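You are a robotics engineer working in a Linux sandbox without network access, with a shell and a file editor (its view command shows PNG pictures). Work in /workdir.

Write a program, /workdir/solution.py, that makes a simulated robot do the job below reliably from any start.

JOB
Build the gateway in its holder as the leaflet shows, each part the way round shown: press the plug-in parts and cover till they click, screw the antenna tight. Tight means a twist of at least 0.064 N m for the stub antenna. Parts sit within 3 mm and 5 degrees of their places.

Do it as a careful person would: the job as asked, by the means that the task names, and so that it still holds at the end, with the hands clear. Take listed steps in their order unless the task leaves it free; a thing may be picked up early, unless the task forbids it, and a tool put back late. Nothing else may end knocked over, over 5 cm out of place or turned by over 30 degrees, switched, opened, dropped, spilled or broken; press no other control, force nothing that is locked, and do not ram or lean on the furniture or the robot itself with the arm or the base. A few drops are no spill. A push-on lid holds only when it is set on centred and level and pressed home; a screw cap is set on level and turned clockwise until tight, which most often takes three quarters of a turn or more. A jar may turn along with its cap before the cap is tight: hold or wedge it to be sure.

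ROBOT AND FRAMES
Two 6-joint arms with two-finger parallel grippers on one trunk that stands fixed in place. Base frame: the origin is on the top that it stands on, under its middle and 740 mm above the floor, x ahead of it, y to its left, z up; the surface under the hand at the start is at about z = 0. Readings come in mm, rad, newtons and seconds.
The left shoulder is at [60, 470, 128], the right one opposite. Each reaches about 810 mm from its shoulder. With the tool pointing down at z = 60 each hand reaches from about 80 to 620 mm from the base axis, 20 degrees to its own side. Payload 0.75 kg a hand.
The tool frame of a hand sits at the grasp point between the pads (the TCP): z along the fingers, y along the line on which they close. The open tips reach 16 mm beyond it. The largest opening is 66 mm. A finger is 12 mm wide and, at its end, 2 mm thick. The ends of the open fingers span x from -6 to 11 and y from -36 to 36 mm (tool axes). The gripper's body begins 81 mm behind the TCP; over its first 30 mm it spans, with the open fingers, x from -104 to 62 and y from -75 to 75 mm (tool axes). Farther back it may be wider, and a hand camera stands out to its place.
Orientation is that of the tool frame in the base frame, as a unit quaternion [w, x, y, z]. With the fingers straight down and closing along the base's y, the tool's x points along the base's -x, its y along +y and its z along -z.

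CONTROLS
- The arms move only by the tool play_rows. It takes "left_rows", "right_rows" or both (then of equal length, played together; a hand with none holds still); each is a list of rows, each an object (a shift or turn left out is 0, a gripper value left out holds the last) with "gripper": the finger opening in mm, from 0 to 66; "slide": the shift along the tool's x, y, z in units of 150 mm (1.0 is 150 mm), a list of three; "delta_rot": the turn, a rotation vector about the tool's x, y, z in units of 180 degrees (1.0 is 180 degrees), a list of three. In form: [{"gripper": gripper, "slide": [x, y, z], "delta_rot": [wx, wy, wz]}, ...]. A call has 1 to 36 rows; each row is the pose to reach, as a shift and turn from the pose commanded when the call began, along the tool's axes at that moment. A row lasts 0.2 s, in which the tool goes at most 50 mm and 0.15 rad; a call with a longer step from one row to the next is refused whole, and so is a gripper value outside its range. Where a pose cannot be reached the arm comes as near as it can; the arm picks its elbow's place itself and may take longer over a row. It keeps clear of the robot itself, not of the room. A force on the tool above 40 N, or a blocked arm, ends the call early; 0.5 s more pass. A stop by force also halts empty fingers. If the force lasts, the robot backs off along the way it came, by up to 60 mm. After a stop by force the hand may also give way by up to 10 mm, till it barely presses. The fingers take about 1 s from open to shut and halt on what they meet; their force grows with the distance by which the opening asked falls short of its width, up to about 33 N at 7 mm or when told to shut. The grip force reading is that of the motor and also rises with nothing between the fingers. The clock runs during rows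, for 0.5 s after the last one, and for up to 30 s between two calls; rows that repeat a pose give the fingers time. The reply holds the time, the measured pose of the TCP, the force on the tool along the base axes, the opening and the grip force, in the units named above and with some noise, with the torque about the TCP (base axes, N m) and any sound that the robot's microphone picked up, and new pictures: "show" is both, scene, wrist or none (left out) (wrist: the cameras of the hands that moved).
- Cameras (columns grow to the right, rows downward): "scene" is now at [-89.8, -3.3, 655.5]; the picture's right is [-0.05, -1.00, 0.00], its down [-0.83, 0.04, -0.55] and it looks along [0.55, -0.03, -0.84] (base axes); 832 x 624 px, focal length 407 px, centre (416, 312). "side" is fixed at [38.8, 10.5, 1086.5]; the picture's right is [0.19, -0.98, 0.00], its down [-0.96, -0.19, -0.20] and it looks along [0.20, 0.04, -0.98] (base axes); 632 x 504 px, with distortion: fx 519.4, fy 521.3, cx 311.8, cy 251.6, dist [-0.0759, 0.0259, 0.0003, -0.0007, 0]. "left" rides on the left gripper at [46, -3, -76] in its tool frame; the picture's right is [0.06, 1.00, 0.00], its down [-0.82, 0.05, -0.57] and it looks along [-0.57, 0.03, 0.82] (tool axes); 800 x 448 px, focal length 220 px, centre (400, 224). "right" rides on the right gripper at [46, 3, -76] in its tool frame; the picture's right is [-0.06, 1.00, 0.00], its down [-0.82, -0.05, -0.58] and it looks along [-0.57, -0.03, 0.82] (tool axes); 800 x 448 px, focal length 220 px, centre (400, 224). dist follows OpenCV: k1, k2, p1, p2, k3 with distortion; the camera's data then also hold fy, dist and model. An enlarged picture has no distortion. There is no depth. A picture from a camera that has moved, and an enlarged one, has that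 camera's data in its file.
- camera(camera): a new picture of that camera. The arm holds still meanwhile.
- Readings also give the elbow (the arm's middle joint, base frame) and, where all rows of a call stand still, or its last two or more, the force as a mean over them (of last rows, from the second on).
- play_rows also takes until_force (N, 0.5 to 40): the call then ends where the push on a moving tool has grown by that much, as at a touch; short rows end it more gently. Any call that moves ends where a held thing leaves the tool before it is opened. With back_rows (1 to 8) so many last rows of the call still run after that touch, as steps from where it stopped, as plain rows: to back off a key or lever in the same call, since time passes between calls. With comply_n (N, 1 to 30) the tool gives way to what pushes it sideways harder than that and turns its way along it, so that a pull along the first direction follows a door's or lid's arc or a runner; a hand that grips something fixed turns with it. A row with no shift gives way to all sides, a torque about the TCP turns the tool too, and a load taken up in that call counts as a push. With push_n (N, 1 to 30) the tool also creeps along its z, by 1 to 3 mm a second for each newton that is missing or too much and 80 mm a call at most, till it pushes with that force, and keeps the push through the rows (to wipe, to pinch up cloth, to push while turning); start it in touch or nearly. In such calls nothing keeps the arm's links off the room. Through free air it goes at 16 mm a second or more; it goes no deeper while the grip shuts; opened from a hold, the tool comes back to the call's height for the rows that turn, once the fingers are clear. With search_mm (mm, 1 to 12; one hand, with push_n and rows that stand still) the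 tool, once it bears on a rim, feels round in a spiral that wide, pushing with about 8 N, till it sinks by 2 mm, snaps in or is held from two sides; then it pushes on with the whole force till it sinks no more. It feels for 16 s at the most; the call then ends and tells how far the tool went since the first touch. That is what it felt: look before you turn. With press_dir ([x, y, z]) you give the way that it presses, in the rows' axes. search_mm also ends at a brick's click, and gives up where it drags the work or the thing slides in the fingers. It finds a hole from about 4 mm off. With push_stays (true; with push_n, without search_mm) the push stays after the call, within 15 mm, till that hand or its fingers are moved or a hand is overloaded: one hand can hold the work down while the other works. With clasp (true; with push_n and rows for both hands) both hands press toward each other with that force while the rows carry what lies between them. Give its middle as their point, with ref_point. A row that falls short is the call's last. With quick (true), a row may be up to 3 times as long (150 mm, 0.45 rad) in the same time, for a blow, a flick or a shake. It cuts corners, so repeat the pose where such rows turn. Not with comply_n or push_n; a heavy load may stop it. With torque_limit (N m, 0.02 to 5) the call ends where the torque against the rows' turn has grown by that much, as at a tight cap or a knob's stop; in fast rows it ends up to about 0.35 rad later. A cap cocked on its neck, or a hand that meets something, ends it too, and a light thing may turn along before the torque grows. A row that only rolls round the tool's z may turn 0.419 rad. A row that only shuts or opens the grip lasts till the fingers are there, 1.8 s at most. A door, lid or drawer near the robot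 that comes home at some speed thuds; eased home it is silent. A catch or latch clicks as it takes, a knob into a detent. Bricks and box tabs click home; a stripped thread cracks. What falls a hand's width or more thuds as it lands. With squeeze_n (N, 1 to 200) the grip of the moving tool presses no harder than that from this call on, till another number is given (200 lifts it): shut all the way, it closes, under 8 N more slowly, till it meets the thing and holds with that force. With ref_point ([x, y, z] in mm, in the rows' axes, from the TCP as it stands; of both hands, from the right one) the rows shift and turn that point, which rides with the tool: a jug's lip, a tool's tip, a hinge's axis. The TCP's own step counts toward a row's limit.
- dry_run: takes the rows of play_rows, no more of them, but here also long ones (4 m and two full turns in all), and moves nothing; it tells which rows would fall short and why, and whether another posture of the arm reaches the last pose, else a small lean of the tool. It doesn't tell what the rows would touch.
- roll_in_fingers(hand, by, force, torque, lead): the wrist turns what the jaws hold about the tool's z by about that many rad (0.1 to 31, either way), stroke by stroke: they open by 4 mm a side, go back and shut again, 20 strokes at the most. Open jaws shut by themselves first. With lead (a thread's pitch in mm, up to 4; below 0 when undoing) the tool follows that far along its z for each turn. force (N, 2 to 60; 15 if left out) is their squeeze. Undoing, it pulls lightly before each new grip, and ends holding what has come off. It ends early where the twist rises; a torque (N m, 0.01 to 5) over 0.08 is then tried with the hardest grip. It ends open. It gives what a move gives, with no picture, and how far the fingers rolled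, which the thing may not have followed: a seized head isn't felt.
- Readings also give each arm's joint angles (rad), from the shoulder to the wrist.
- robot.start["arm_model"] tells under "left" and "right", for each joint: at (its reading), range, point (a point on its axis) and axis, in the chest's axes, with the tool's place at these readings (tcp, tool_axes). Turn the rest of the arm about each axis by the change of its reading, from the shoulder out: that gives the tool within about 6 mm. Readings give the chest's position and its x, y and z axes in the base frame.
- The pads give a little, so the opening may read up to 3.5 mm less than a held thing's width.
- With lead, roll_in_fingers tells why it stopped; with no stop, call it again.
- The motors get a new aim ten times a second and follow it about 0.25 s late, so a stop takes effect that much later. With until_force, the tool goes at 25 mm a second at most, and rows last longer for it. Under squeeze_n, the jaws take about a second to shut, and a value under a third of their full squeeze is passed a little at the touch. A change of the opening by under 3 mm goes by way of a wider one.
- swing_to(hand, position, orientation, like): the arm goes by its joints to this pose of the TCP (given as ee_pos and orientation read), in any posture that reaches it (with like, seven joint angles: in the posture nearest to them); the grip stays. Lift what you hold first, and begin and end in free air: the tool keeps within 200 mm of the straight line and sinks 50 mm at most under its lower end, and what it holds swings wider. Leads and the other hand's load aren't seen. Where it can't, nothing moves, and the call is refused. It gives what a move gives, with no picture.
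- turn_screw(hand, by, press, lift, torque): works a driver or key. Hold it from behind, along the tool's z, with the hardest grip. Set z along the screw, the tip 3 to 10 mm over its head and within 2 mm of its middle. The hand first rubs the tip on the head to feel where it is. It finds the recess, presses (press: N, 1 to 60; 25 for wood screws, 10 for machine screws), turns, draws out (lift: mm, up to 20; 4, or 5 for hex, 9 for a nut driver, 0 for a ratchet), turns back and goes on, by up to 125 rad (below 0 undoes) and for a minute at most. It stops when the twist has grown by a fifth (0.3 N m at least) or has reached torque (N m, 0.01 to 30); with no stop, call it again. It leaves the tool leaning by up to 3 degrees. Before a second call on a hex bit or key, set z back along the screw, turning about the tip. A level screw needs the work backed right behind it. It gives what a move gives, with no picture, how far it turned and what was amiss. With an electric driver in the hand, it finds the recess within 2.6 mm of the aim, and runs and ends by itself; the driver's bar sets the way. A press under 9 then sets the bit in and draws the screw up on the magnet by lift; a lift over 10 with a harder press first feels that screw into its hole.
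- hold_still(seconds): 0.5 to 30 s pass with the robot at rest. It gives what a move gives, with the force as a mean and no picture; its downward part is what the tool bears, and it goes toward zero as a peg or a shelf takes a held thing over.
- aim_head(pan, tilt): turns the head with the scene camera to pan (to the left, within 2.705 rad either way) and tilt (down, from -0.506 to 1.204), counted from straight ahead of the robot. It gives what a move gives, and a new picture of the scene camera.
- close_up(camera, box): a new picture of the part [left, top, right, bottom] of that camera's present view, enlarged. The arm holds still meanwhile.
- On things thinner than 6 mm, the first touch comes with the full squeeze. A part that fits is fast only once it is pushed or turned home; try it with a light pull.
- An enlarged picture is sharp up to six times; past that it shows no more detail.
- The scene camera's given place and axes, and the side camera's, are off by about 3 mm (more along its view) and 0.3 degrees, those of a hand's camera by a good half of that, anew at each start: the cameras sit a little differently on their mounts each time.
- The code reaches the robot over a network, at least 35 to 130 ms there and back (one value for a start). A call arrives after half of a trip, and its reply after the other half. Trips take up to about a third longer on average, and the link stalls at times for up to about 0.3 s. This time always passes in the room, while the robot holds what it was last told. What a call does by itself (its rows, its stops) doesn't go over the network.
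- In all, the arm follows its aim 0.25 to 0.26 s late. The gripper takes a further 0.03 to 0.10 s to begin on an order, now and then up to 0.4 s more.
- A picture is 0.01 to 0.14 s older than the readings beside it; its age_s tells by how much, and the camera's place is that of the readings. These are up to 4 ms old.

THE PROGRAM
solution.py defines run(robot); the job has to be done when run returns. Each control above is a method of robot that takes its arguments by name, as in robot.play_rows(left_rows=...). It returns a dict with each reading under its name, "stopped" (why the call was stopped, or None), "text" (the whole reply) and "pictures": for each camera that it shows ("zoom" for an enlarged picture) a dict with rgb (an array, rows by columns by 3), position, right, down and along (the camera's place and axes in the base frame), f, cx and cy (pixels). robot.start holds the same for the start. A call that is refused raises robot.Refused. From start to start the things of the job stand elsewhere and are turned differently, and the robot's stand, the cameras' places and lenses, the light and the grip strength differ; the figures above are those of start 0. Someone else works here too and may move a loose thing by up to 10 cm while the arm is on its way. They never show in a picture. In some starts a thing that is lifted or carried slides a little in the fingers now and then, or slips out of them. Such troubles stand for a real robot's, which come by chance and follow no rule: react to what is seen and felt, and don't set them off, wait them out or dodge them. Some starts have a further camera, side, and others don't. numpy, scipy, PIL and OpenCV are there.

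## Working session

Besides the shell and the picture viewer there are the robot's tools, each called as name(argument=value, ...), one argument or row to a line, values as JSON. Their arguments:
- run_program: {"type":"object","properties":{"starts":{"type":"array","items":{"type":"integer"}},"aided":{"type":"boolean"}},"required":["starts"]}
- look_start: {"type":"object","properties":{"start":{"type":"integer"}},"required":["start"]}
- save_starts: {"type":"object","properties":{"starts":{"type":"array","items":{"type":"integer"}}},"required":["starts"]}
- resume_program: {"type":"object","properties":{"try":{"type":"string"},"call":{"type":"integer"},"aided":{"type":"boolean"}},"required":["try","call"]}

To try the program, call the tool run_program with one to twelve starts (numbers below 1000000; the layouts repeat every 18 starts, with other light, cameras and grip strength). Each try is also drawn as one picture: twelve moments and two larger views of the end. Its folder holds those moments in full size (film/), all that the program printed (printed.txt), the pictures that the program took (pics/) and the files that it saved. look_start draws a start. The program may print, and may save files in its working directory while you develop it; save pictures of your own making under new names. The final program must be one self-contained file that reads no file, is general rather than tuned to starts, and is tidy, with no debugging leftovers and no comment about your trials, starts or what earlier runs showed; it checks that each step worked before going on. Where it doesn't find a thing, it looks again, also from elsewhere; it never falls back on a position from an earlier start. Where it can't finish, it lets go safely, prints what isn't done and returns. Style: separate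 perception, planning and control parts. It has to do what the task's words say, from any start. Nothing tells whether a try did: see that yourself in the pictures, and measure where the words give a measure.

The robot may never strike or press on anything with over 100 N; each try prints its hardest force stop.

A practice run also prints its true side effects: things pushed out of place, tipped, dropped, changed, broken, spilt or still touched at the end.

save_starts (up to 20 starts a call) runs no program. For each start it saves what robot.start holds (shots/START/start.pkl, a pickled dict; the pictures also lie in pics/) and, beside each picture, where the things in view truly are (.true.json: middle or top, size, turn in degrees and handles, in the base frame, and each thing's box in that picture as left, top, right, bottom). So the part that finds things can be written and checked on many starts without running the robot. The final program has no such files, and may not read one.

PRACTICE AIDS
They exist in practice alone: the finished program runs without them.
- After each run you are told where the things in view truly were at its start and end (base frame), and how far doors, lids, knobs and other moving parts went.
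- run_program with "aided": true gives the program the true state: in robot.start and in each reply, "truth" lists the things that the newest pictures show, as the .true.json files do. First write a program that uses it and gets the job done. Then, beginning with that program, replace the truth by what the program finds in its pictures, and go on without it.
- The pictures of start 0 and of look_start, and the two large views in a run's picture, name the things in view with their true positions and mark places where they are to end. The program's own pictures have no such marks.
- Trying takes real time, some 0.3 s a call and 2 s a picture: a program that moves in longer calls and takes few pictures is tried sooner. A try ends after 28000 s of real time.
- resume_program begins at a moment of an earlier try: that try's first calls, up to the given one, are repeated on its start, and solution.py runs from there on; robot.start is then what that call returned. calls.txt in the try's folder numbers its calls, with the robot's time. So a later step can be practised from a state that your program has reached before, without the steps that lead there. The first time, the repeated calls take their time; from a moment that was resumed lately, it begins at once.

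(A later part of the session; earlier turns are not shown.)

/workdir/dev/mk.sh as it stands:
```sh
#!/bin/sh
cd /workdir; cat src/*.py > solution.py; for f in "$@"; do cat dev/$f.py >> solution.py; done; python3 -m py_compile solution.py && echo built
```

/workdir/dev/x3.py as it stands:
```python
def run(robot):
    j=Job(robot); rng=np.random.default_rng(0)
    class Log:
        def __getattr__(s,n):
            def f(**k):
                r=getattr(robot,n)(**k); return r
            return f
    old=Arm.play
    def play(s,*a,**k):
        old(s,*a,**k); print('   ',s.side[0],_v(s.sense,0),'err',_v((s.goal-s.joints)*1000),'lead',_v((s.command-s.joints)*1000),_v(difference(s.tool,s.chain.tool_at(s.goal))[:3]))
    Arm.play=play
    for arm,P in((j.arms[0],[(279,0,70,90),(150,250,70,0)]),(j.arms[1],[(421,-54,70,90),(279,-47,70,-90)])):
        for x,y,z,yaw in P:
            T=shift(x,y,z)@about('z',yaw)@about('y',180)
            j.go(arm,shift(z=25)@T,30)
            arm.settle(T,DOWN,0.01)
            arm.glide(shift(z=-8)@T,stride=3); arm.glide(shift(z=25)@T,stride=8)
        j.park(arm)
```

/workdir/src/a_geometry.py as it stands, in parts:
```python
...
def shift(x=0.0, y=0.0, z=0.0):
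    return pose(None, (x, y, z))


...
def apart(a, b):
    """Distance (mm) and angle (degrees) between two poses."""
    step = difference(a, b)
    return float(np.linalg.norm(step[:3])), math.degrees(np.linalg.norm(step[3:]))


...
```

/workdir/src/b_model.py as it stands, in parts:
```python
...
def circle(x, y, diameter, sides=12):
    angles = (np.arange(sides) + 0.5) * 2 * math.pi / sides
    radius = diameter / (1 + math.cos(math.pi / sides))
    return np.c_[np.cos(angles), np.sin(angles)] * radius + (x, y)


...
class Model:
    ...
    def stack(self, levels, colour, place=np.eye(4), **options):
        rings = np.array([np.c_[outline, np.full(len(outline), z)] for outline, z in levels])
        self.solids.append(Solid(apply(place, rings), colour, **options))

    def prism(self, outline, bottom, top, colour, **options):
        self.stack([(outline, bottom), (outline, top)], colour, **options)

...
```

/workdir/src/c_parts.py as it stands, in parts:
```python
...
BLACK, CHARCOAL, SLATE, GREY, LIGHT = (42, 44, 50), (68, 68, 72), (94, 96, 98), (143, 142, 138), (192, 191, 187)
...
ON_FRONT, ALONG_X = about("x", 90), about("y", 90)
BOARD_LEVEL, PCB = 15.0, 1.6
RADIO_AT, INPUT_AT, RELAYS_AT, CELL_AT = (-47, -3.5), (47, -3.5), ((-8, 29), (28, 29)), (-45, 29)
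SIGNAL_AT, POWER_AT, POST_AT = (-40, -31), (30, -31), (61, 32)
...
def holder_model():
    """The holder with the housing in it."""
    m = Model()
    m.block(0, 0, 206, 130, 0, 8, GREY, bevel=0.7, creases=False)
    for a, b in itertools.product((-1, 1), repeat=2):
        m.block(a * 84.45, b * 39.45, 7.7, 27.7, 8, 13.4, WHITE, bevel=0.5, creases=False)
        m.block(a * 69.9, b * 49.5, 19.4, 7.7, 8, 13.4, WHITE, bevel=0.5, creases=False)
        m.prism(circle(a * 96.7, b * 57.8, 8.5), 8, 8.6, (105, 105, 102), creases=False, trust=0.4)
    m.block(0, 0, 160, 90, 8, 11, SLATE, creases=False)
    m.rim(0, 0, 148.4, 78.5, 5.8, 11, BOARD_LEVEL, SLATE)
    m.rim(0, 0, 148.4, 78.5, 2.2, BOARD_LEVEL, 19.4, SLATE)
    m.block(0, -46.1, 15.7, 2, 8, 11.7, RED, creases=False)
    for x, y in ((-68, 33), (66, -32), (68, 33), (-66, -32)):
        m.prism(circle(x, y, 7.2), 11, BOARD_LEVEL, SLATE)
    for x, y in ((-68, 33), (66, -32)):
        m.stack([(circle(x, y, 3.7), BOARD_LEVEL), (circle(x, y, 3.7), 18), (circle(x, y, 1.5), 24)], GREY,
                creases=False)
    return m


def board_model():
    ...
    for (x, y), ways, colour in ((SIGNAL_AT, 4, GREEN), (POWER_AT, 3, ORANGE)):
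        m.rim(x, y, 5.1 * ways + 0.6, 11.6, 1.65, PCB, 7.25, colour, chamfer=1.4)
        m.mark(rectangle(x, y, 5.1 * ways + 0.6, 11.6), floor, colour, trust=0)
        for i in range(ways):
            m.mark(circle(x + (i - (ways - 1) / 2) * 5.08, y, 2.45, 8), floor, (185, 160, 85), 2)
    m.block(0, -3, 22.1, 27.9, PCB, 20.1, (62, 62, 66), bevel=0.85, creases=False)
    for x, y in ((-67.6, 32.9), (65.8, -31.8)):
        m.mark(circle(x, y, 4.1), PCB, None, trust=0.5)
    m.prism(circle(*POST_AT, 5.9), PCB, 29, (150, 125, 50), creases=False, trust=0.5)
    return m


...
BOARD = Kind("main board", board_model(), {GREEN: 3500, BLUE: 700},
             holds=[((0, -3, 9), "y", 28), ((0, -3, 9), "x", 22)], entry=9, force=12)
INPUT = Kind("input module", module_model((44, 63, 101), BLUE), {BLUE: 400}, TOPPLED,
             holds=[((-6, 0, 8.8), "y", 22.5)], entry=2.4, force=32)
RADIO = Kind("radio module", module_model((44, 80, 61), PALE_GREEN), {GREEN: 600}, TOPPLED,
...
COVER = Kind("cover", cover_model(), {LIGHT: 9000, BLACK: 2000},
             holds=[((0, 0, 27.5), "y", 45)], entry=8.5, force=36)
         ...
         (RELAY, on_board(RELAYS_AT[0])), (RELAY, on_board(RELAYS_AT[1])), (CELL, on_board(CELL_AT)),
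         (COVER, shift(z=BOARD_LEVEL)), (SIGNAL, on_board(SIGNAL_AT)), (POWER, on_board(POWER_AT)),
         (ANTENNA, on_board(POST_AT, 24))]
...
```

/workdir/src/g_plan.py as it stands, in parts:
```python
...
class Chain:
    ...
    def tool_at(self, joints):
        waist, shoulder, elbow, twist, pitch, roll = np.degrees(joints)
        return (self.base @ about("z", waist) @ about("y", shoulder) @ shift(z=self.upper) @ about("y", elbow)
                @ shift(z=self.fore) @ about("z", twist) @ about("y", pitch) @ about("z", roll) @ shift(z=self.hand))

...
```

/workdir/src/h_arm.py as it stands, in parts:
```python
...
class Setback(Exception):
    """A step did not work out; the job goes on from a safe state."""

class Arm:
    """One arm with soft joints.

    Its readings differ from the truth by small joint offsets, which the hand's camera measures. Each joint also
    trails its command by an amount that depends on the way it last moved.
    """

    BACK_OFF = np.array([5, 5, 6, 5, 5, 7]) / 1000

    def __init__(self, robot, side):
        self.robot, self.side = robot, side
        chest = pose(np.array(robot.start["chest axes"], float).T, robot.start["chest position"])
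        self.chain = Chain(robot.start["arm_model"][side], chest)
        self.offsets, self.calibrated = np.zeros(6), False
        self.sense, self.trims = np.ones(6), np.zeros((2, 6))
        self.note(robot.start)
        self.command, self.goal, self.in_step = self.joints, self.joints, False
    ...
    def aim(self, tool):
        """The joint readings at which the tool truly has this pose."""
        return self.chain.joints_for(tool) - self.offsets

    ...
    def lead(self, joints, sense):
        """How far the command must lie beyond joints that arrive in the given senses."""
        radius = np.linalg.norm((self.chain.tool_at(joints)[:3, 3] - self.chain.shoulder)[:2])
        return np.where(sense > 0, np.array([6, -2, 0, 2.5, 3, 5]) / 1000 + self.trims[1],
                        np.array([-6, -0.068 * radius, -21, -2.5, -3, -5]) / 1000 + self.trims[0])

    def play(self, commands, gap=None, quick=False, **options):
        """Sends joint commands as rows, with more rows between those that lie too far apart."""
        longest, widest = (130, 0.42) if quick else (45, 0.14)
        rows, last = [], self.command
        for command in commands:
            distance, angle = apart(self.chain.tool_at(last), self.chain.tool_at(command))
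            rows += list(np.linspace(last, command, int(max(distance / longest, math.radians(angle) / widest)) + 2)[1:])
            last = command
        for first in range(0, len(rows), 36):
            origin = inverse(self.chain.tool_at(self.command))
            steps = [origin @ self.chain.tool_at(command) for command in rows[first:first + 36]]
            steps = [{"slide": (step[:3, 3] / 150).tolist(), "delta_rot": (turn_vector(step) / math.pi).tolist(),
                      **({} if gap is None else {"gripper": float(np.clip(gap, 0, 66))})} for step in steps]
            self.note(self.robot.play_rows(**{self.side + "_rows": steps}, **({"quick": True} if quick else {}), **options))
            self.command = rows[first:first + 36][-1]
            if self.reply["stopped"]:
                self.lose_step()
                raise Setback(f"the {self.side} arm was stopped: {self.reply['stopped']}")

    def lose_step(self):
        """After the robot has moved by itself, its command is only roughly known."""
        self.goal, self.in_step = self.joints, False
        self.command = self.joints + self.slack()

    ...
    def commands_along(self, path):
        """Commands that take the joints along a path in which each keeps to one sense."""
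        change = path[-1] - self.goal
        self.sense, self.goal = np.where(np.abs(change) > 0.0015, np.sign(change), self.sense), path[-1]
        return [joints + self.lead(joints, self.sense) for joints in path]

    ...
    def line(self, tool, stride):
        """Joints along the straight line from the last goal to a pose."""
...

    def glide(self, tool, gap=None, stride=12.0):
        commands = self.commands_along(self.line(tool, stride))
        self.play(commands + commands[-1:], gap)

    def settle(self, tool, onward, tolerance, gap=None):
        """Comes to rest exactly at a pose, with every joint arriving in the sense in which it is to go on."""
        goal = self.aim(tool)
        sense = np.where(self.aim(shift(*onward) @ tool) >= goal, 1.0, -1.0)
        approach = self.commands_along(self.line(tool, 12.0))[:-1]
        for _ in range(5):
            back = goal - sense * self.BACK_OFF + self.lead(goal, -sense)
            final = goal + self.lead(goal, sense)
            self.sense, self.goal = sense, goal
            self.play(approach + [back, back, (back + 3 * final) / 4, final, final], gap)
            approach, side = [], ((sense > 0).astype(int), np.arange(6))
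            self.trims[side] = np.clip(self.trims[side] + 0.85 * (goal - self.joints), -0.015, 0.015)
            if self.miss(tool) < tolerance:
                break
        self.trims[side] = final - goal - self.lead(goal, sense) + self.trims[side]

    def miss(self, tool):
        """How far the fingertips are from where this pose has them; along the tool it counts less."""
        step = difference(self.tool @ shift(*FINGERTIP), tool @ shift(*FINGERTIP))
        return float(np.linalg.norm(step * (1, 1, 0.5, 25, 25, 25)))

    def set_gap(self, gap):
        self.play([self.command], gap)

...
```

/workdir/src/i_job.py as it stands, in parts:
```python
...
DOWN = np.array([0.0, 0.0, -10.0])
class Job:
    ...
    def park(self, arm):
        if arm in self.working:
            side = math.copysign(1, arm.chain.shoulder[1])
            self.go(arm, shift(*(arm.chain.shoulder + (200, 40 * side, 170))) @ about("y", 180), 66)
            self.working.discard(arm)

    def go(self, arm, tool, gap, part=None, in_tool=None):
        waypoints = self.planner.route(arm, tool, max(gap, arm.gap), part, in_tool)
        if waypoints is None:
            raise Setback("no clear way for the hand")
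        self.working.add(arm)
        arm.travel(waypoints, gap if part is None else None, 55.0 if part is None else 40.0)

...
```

run_program(
  starts=[0],
  aided=true,
)

```text
start 0: the program ran to its end; ended at 71 s after 36 calls; force stops 0; side effects: none; picture: runs/014_start0/film.png
truly, at the start (base frame, mm): main board middle [116.0, 268.0, 16.0], turned -177.0 degrees; radio module middle [247.0, -271.0, 13.0], turned 177.0 degrees; input module middle [424.0, -56.0, 7.0], turned -85.0 degrees; relay middle [458.0, -233.0, 8.0], turned 176.0 degrees; relay middle [411.0, 48.0, 8.0], turned 66.0 degrees; backup cell middle [413.0, 101.0, 7.0], turned 47.0 degrees; gateway cover middle [366.0, 261.0, 19.0], turned 9.0 degrees; signal terminal middle [449.0, -4.0, 13.0], turned -156.0 degrees; power terminal middle [150.0, -278.0, 13.0], turned 110.0 degrees; stub antenna middle [371.0, -360.0, 35.0], turned -92.0 degrees; gateway housing middle [279.0, 0.0, 16.0], turned -90.0 degrees; gateway leaflet middle [613.0, 55.0, 133.0], turned -96.0 degrees; kitting mat middle [299.0, -282.0, 8.0], turned -92.0 degrees
truly, at the end (base frame, mm): main board middle [116.0, 268.0, 16.0], turned -177.0 degrees; radio module middle [247.0, -271.0, 13.0], turned 177.0 degrees; input module middle [424.0, -56.0, 7.0], turned -85.0 degrees; relay middle [458.0, -233.0, 8.0], turned 176.0 degrees; relay middle [411.0, 48.0, 8.0], turned 66.0 degrees; backup cell middle [413.0, 101.0, 7.0], turned 47.0 degrees; gateway cover middle [366.0, 261.0, 19.0], turned 9.0 degrees; signal terminal middle [449.0, -4.0, 13.0], turned -156.0 degrees; power terminal middle [150.0, -278.0, 13.0], turned 110.0 degrees; stub antenna middle [371.0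, -360.0, 35.0], turned -92.0 degrees; kitting mat middle [299.0, -282.0, 8.0], turned -92.0 degrees
err [-165.5 0.7 1.3 4.6 -7.0 -256.0] lead [-174.5 13.7 -13.7 4.6 -11.7 -266.0] [33.9 18.2 0.5]
    l [1 1 1 1 -1 1] err [-164.6 2.2 1.9 -1.3 1.5 -254.0] lead [-173.6 15.2 -11.9 2.7 -9.2 -264.0] [35.6 16.9 1.0]
 27.8  settle x5 [35.6 16.9 1.0][-0.2 -0.2 -5.2]
    l [1 1 1 1 -1 1] err [-165.7 3.2 -0.7 0.1 4.7 -255.7] lead [-174.7 16.2 -14.5 4.0 -6.0 -265.7] [35.5 17.1 0.6]
    l [1 -1 -1 1 1 1] err [-164.1 20.1 -3.9 5.1 -9.6 -258.4] lead [-173.1 3.9 -24.9 9.0 -6.6 -268.4] [32.6 19.4 3.7]
    l [1 -1 -1 -1 1 1] err [12.6 -187.6 155.6 4.5 33.0 -76.4] lead [3.6 -201.5 134.6 2.0 36.0 -86.4] [58.4 7.4 1.6]
    r [-1 1 -1 1 -1 -1] err [0.5 -7.9 5.8 1.7 -2.1 -2.4] lead [-5.5 -9.9 -15.2 4.2 -5.1 -7.4] [0.8 0.0 -2.6]
    r [1 1 1 1 -1 1] err [-6.3 -9.8 -2.0 -0.6 3.9 -6.2] lead [-0.3 -11.8 -2.0 1.9 0.9 -1.2] [-2.9 2.1 -6.0]
    r [1 1 1 1 -1 1] err [1.1 -0.8 -10.4 3.7 6.8 -2.2] lead [1.8 -11.1 -12.1 5.7 7.1 -2.4] [0.3 -1.7 -3.5]
    r [1 1 1 1 -1 1] err [1.4 7.5 -12.8 0.0 5.3 -0.1] lead [3.0 -3.5 -23.4 5.1 11.4 -2.1] [-0.4 -1.6 0.3]
    r [1 1 1 1 -1 1] err [-0.3 -1.9 -1.6 1.2 -8.6 2.4] lead [2.4 -6.5 -16.6 6.3 2.0 0.3] [-1.4 -1.7 -1.5]
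    r [1 1 1 1 -1 1] err [1.5 -0.4 1.7 -6.3 -4.9 5.0] lead [4.0 -6.6 -13.3 -0.1 -1.6 4.9] [-0.7 -0.2 0.3]
 47.6  settle x5 [-0.7 -0.2 0.3][0.1 0.4 0.2]
    r [1 1 1 1 -1 1] err [1.1 0.1 6.5 -5.8 -2.2 4.6] lead [3.5 -6.1 -8.5 0.4 1.1 4.5] [0.3 1.2 2.0]
    r [1 -1 -1 1 1 1] err [1.4 11.0 -13.6 -5.6 8.9 4.4] lead [3.9 -26.4 -34.6 0.6 11.9 4.3] [-0.7 -0.3 2.0]
    r [1 -1 1 1 -1 1] err [4.1 2.4 7.7 -5.5 -0.1 11.1] lead [6.6 -30.0 -7.3 0.7 3.2 11.0] [1.8 1.5 3.4]
    r [1 1 1 -1 -1 1] err [2.1 -5.1 10.7 2.0 -6.2 -1.3] lead [4.6 -11.3 -4.3 -0.5 -2.9 -1.4] [2.0 0.8 0.6]
    r [1 1 1 -1 -1 1] err [4.2 5.2 0.0 -3.5 4.2 8.1] lead [8.5 -5.3 -5.9 -4.3 2.2 6.9] [1.7 0.4 2.5]
    r [1 1 1 -1 -1 1] err [-1.9 -2.1 3.5 1.4 -3.9 -0.9] lead [6.0 -8.2 -2.4 -2.4 -2.4 4.8] [-0.5 0.4 0.0]
    r [1 1 1 -1 -1 1] err [-0.5 3.8 -5.4 -0.7 6.0 2.6] lead [5.8 -4.0 -8.3 -3.4 4.2 7.6] [-0.4 0.0 0.3]
    r [1 1 1 -1 -1 1] err [-1.9 -3.7 3.7 2.0 -0.6 -2.5] lead [4.1 -8.3 -3.8 -1.3 2.7 4.7] [-0.1 0.9 -0.7]
 63.1  settle x5 [-0.1 0.9 -0.7][-0.1 -0.1 0.0]
    r [1 1 1 -1 -1 1] err [-2.2 -1.3 1.8 2.7 0.8 -3.1] lead [3.7 -5.9 -5.7 -0.6 4.1 4.1] [-0.2 0.8 -0.1]
    r [1 -1 -1 -1 1 1] err [-2.6 -2.1 4.8 2.6 -1.4 -3.2] lead [3.3 -34.5 -16.2 -0.7 1.6 3.9] [-0.2 1.2 0.4]
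    r [-1 -1 1 -1 1 -1] err [4.8 6.3 6.6 2.4 -4.3 1.4] lead [-1.2 -7.5 -0.9 -0.9 -1.3 -3.6] [-1.4 -1.2 3.2]
```

```bash
cd /workdir; head -c 3300 runs/014_start0/printed.txt
```

```text
  3.9   text: left hand out of reach, approached as far as the arm can: row 12 (row 12: the arm would meet the other arm; short by 19.0 mm and 0.087 rad)
    l [-1 1 -1 1 -1 -1] err [-23.5 21.7 -17.2 -4.4 -3.7 -114.9] lead [-29.5 19.7 -38.2 -1.9 -6.7 -119.9] [9.9 9.5 6.1]
    l [1 1 1 1 -1 1] err [-31.4 19.6 -16.9 -4.8 -8.2 -113.8] lead [-25.4 17.6 -16.9 -2.3 -11.2 -108.8] [13.2 12.0 5.2]
    l [1 1 1 1 -1 1] err [-26.5 1.1 -8.5 -3.1 -3.9 -109.3] lead [-35.5 14.1 -22.9 -4.6 -13.9 -119.3] [11.6 8.9 -1.9]
    l [1 1 1 1 -1 1] err [-26.8 7.2 -6.6 2.8 4.3 -108.0] lead [-35.8 20.2 -21.6 -1.4 -8.9 -118.0] [11.8 6.2 1.8]
    l [1 1 1 1 -1 1] err [-26.1 4.4 -3.4 3.4 2.0 -110.3] lead [-35.1 17.4 -18.4 1.6 -7.6 -120.3] [11.5 5.8 1.3]
    l [1 1 1 1 -1 1] err [-26.5 7.4 -13.0 1.4 8.1 -107.4] lead [-35.5 20.4 -28.0 2.5 0.2 -117.4] [11.5 7.1 0.0]
 12.5  settle x5 [11.5 7.1 0.0][-0.2 0.0 -4.6]
    l [1 1 1 1 -1 1] err [-26.7 6.9 -11.0 1.4 6.5 -107.7] lead [-35.7 19.9 -26.0 2.5 -1.4 -117.7] [11.7 7.0 0.4]
 15.6   text: left hand out of reach, approached as far as the arm can: row 5 (row 5: the arm would meet the other arm; short by 7.0 mm and 0.0 rad)
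    l [1 -1 -1 1 1 1] err [-25.1 17.6 -28.0 -2.5 11.8 -108.1] lead [-34.1 -17.6 -49.0 -1.4 14.8 -118.1] [10.4 9.4 0.8]
    l [-1 -1 1 1 -1 1] err [-164.3 21.4 6.2 2.7 -2.7 -251.6] lead [-170.3 5.3 -8.8 3.8 -10.6 -261.6] [35.5 15.6 6.8]
    l [1 1 1 1 -1 1] err [-164.6 4.1 6.0 0.7 -5.7 -251.0] lead [-173.6 17.1 -9.0 1.8 -13.6 -261.0] [35.4 16.6 2.5]
    l [1 1 1 1 -1 1] err [-164.3 0.5 -4.9 -4.0 6.6 -248.1] lead [-173.3 13.5 -14.8 -2.3 -6.2 -258.1] [35.1 18.4 -1.1]
    l [1 1 1 1 -1 1] err [-165.6 6.5 -3.4 2.1 2.9 -256.8] lead [-174.6 19.5 -17.4 0.4 -4.2 -266.8] [34.6 17.9 0.7]
    l [1 1 1 1 -1 1] err [-165.5 0.7 1.3 4.6 -7.0 -256.0] lead [-174.5 13.7 -13.7 4.6 -11.7 -266.0] [33.9 18.2 0.5]
    l [1 1 1 1 -1 1] err [-164.6 2.2 1.9 -1.3 1.5 -254.0] lead [-173.6 15.2 -11.9 2.7 -9.2 -264.0] [35.6 16.9 1.0]
 27.8  settle x5 [35.6 16.9 1.0][-0.2 -0.2 -5.2]
    l [1 1 1 1 -1 1] err [-165.7 3.2 -0.7 0.1 4.7 -255.7] lead [-174.7 16.2 -14.5 4.0 -6.0 -265.7] [35.5 17.1 0.6]
    l [1 -1 -1 1 1 1] err [-164.1 20.1 -3.9 5.1 -9.6 -258.4] lead [-173.1 3.9 -24.9 9.0 -6.6 -268.4] [32.6 19.4 3.7]
    l [1 -1 -1 -1 1 1] err [12.6 -187.6 155.6 4.5 33.0 -76.4] lead [3.6 -201.5 134.6 2.0 36.0 -86.4] [58.4 7.4 1.6]
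    r [-1 1 -1 1 -1 -1] err [0.5 -7.9 5.8 1.7 -2.1 -2.4] lead [-5.5 -9.9 -15.2 4.2 -5.1 -7.4] [0.8 0.0 -2.6]
    r [1 1 1 1 -1 1] err [-6.3 -9.8 -2.0 -0.6 3.9 -6.2] lead [-0.3 -11.8 -2.0 1.9 0.9 -1.2] [-2.9 2.1 -6.0]
    r [1 1 1 1 -1 1] err [1.1 -0.8 -10.4 3.7 6.8 -2.2] lead [1.8 -11.1 -12.1 5.7 7.1 -2.4] [0.3 -1.7 -3.5]
    r [1 1 1 1 -1 1] err [1.4 7.5 -12.8 0.0 5.3 -0.1] lead [3.0 -3.5 -23.4 5.1 11.4 -2.1] [-0.4 -1.6 0.3]
    r [1 1 1 1 -1 1] err [-0.3 -1.9 -1.6 1.2 -8.6 2.4] lead [2.4 -6.5 -16.6 6.3 2.0 0.3] [-1.4 -1.7 -1.5]
    r [1 1 1 1 -1 1] err [1.5 -0.4 1.7 -6.3 -4.9 5.0] lead [4.0 -6.6 -13.3 -0.1 -1.6 4.9] [-0.7 -0.2 0.3]
 47.6  settle x5 [-0.7 -0.2 0.3][0.1 0.4 0.2]
    r [1 1 1 1 -1 1] err [1.1 0.1 6.5 -5.8 -2.2 4.6] lead [3.5 -6.1 -8.5 0.4 1.1 4.5] [0.3 1.2 2.0]
    r [1 -1 -1 1 1 1] err [1.4 11.0 -13.6 -5.6 8.9 4.4] lead [3.9 -26.4 -34.6 0.6 11.9 4.3] [-0.7 -0.3 2.0]
    r [1 -1 1 1 -1 1] err [4.1 2.4 7.
```

```bash
cd /workdir; python3 - <<'EOF'
p='src/h_arm.py'; s=open(p).read()
i=s.index("    def glide("); j=s.index("    def miss(")
s=s[:i]+'''    def glide(self, tool, gap=None, stride=12.0):
        commands = self.commands_along(self.line(tool, stride))
        self.play(commands[:-1] + eased(([self.command] + commands)[-2], commands[-1], (0.6, 0.88, 1)), gap)

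    def settle(self, tool, onward, tolerance, gap=None):
        """Comes to rest exactly at a pose, with every joint arriving in the sense in which it is to go on."""
        goal = self.aim(tool)
        sense = np.where(self.aim(shift(*onward) @ tool) >= goal, 1.0, -1.0)
        if apart(tool, self.tool)[0] > 6 or gap is not None:
            self.glide(self.chain.tool_at(goal - sense * self.BACK_OFF + self.offsets), gap)
        for _ in range(5):
            left, engaged = (goal - self.joints) * sense, self.sense == sense
            if engaged.all() and self.miss(tool) < tolerance:
                break
            final = np.where(engaged, self.command + sense * left * np.where(left > 0, 0.9, 1), goal + self.lead(goal, sense))
            play = self.lead(goal, sense) - self.lead(goal, -sense)
            again = left < np.where(engaged, -self.OVERRUN, 0.001)
            back = np.where(again, final - play - sense * self.BACK_OFF, self.command)
            final = np.where(again | (left > 0), final, self.command)
            rows = eased(self.command, back, (0.6, 0.85, 0.96, 1)) if again.any() else []
            fine = np.abs(final - back).max() < 0.006
            self.sense = sense
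            self.play(rows + eased(back, final, (0.5, 0.85, 1) if fine else (0.5, 0.72, 0.85, 0.93, 0.98, 1)))
        self.goal, side = goal, ((sense > 0).astype(int), np.arange(6))
        self.trims[side] = np.clip(self.trims[side] + self.command - self.joints - self.lead(goal, sense), -0.015, 0.015)

'''+s[j:]
s=s.replace('''    BACK_OFF = np.array([5, 5, 6, 5, 5, 7]) / 1000
''','''    BACK_OFF = np.array([4, 4, 5, 4, 4, 6]) / 1000
    OVERRUN = np.array([0.5, 1.5, 0.8, 1.2, 1.2, 3]) / 1000
''')
s=s.replace('''class Arm:
''','''def eased(start, end, shares):
    return [start + (end - start) * share for share in shares]


class Arm:
''')
s=s.replace('''            if self.reply["stopped"]:
                self.lose_step()
                raise Setback(f"the {self.side} arm was stopped: {self.reply['stopped']}")
''','''            if self.reply["stopped"] or "out of reach" in self.reply["text"]:
                self.lose_step()
                raise Setback(f"the {self.side} arm was stopped: {self.reply['stopped'] or 'out of reach'}")
''')
open(p,'w').write(s)
p='src/c_parts.py'; s=open(p).read()
s=s.replace("BOARD_LEVEL, PCB = 15.0, 1.6","LEDGE, BOARD_LEVEL, PCB = 15.0, 17.0, 1.6")
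s=s.replace("5.8, 11, BOARD_LEVEL, SLATE)","5.8, 11, LEDGE, SLATE)").replace("2.2, BOARD_LEVEL, 19.4","2.2, LEDGE, 19.4").replace("(COVER, shift(z=BOARD_LEVEL))","(COVER, shift(z=LEDGE))")
s=s.replace("(circle(x, y, 3.7), 18)","(circle(x, y, 3.7), 19)").replace('entry=9, force=12','entry=7, force=12').replace("(-6, 0, 8.8)","(-6, 0, 10)")
s=s.replace("m.prism(circle(*POST_AT, 5.9), PCB, 29, (150, 125, 50), creases=False, trust=0.5)","m.stack([(circle(*POST_AT, diameter), z) for diameter, z in ((5.9, PCB), (5.9, 29), (3, 32))], (150, 125, 50),\n            creases=False, trust=0.3)")
open(p,'w').write(s)
p='dev/x3.py'; s=open(p).read()
s=s.replace("    Arm.play=play\n","    for a in j.arms: j.park(a)\n    Arm.play=play\n").replace("arm.settle(T,DOWN,0.01)","arm.settle(T,DOWN,0.3)").replace("(s.goal-s.joints)","(G[0]-s.joints)").replace("tool_at(s.goal)","tool_at(G[0])").replace("            j.go(arm","            G[0]=arm.aim(shift(z=25)@T); j.go(arm").replace("            arm.settle","            G[0]=arm.aim(T); arm.settle").replace("arm.glide(shift(z=-8)@T,stride=3); arm.glide(shift(z=25)@T,stride=8)","G[0]=arm.aim(shift(z=-8)@T); arm.glide(shift(z=-8)@T,stride=3); G[0]=arm.aim(shift(z=25)@T); arm.glide(shift(z=25)@T,stride=8)").replace("def run(robot):","G=[0]\ndef run(robot):").replace("        j.park(arm)","        Arm.play=old; j.park(arm); Arm.play=play")
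open(p,'w').write(s)
EOF
dev/mk.sh probe x3
```

```text
built
```

run_program(
  starts=[0],
  aided=true,
)

```text
start 0: the program ran to its end; ended at 107 s after 42 calls; force stops 0; side effects: none; picture: runs/015_start0/film.png
truly, at the start (base frame, mm): main board middle [116.0, 268.0, 16.0], turned -177.0 degrees; radio module middle [247.0, -271.0, 13.0], turned 177.0 degrees; input module middle [424.0, -56.0, 7.0], turned -85.0 degrees; relay middle [458.0, -233.0, 8.0], turned 176.0 degrees; relay middle [411.0, 48.0, 8.0], turned 66.0 degrees; backup cell middle [413.0, 101.0, 7.0], turned 47.0 degrees; gateway cover middle [366.0, 261.0, 19.0], turned 9.0 degrees; signal terminal middle [449.0, -4.0, 13.0], turned -156.0 degrees; power terminal middle [150.0, -278.0, 13.0], turned 110.0 degrees; stub antenna middle [371.0, -360.0, 35.0], turned -92.0 degrees; gateway housing middle [279.0, 0.0, 16.0], turned -90.0 degrees; gateway leaflet middle [613.0, 55.0, 133.0], turned -96.0 degrees; kitting mat middle [299.0, -282.0, 8.0], turned -92.0 degrees
truly, at the end (base frame, mm): main board middle [116.0, 268.0, 16.0], turned -177.0 degrees; radio module middle [247.0, -271.0, 13.0], turned 177.0 degrees; input module middle [424.0, -56.0, 7.0], turned -85.0 degrees; relay middle [458.0, -233.0, 8.0], turned 176.0 degrees; relay middle [411.0, 48.0, 8.0], turned 66.0 degrees; backup cell middle [413.0, 101.0, 7.0], turned 47.0 degrees; gateway cover middle [366.0, 261.0, 19.0], turned 9.0 degrees; signal terminal middle [449.0, -4.0, 13.0], turned -156.0 degrees; power terminal middle [150.0, -278.0, 13.0], turned 110.0 degrees; stub antenna middle [371.0, -360.0, 35.0], turned -92.0 degrees; kitting mat middle [299.0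, -282.0, 8.0], turned -92.0 degrees
 -6.2 4.5 2.4 1.0] [-0.8 1.3 -1.3]
    l [1 1 1 1 -1 1] err [0.6 0.4 4.0 -0.4 0.1 -5.2] lead [4.4 -1.6 -2.2 3.5 1.4 -2.1] [0.5 -1.4 1.1]
    l [1 1 1 1 -1 1] err [-1.2 -2.2 0.1 0.4 -2.3 -1.5] lead [3.1 -3.9 -2.5 4.3 -1.1 -3.5] [0.0 0.6 -0.5]
 50.1  settle x6 [0.0 0.6 -0.5][0.2 0.1 0.0]
    l [1 1 1 1 -1 1] err [-4.8 -1.4 4.2 0.0 -2.8 -2.8] lead [-1.7 -5.3 1.7 4.3 -3.9 -6.3] [1.4 -0.4 0.7]
    l [1 -1 -1 1 1 1] err [-4.6 0.2 5.8 -3.3 -2.6 -1.1] lead [-1.5 -16.0 -15.2 1.0 0.4 -4.6] [2.1 -0.7 1.6]
    r [1 1 -1 1 -1 -1] err [-7.4 4.7 -30.7 -2.1 24.1 -4.5] lead [-1.4 2.7 -51.7 0.4 21.1 -9.5] [-4.4 1.8 -6.6]
    r [-1 1 1 -1 -1 -1] err [4.2 -2.3 -4.8 3.5 -1.1 1.0] lead [-5.8 -8.3 -9.8 -3.0 -0.1 -10.0] [1.3 -3.1 -2.7]
    r [1 1 1 1 -1 1] err [-3.3 -0.8 2.4 2.3 2.2 -6.3] lead [2.7 -9.1 -7.4 4.8 2.2 -1.3] [-0.4 1.6 0.3]
    r [1 1 1 1 -1 1] err [2.7 -4.5 -3.9 -0.9 -5.6 8.5] lead [5.5 -12.8 -11.5 3.7 -3.4 7.2] [-0.5 -2.6 -3.6]
    r [1 1 1 1 -1 1] err [-1.0 4.2 4.3 -4.9 7.9 1.0] lead [4.2 -8.6 -7.3 -0.3 5.0 7.3] [0.7 3.1 3.6]
    r [1 1 1 1 -1 1] err [0.1 -6.2 2.8 3.4 -4.8 -8.7] lead [4.3 -15.3 -4.9 3.1 0.2 -1.6] [0.1 -1.0 -2.6]
    r [1 1 1 1 -1 1] err [-1.2 7.6 -3.0 -1.7 -0.5 4.6] lead [3.1 -7.7 -8.1 1.0 0.2 3.0] [-1.0 0.4 3.3]
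 77.2  settle x6 [-1.0 0.4 3.3][0.2 -0.1 0.3]
    r [1 1 1 1 -1 1] err [-1.1 -2.7 4.7 -2.0 -1.9 4.8] lead [2.0 -10.4 -3.4 -1.0 -1.7 7.8] [-0.4 1.1 -0.1]
    r [1 -1 -1 1 1 1] err [-1.0 -1.2 5.1 -1.7 0.2 -3.8] lead [2.0 -38.6 -15.9 -0.7 3.2 -0.8] [0.0 1.4 0.9]
    r [1 -1 1 1 -1 1] err [1.4 3.2 2.3 -0.1 0.8 4.3] lead [4.5 -29.2 -5.8 0.9 1.0 7.3] [1.0 0.5 2.2]
    r [-1 1 1 1 -1 -1] err [6.9 3.8 10.1 -5.5 -3.9 5.8] lead [-3.1 -7.9 -3.0 -0.5 0.3 -5.2] [3.1 1.1 4.7]
    r [1 1 1 -1 -1 1] err [0.9 -1.2 1.4 4.0 -1.3 -6.0] lead [4.0 -9.5 -2.7 1.5 -0.7 -3.0] [1.1 -0.5 -0.2]
    r [1 1 1 -1 -1 1] err [-0.7 -2.3 -2.4 0.1 -1.6 5.0] lead [3.3 -10.6 -5.2 1.6 -2.1 2.0] [-0.8 -0.9 -1.8]
    r [1 1 1 -1 -1 1] err [3.6 4.2 2.8 -0.9 3.8 1.0] lead [6.8 -6.4 -2.4 0.7 1.8 2.5] [2.2 0.9 2.8]
    r [1 1 1 -1 -1 1] err [-0.6 0.5 -3.2 -2.7 1.5 -1.2] lead [5.9 -6.4 -5.9 -1.9 3.3 1.2] [-1.0 -0.2 -0.7]
    r [1 1 1 -1 -1 1] err [-1.6 -1.6 -4.7 3.4 3.2 -2.7] lead [4.2 -8.0 -10.6 1.7 6.5 -0.3] [-0.5 -0.7 -2.1]
 98.2  settle x6 [-0.5 -0.7 -2.1][-0.2 -0.1 0.0]
    r [1 1 1 -1 -1 1] err [-1.5 -0.1 8.4 -2.7 -9.5 -3.4] lead [2.8 -8.2 -2.2 -0.9 -3.0 -3.8] [-0.8 1.1 2.3]
    r [1 -1 -1 -1 1 1] err [-2.1 0.7 1.2 -1.3 0.6 1.1] lead [2.2 -31.7 -19.8 0.4 3.6 0.8] [-0.9 1.0 0.7]
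```

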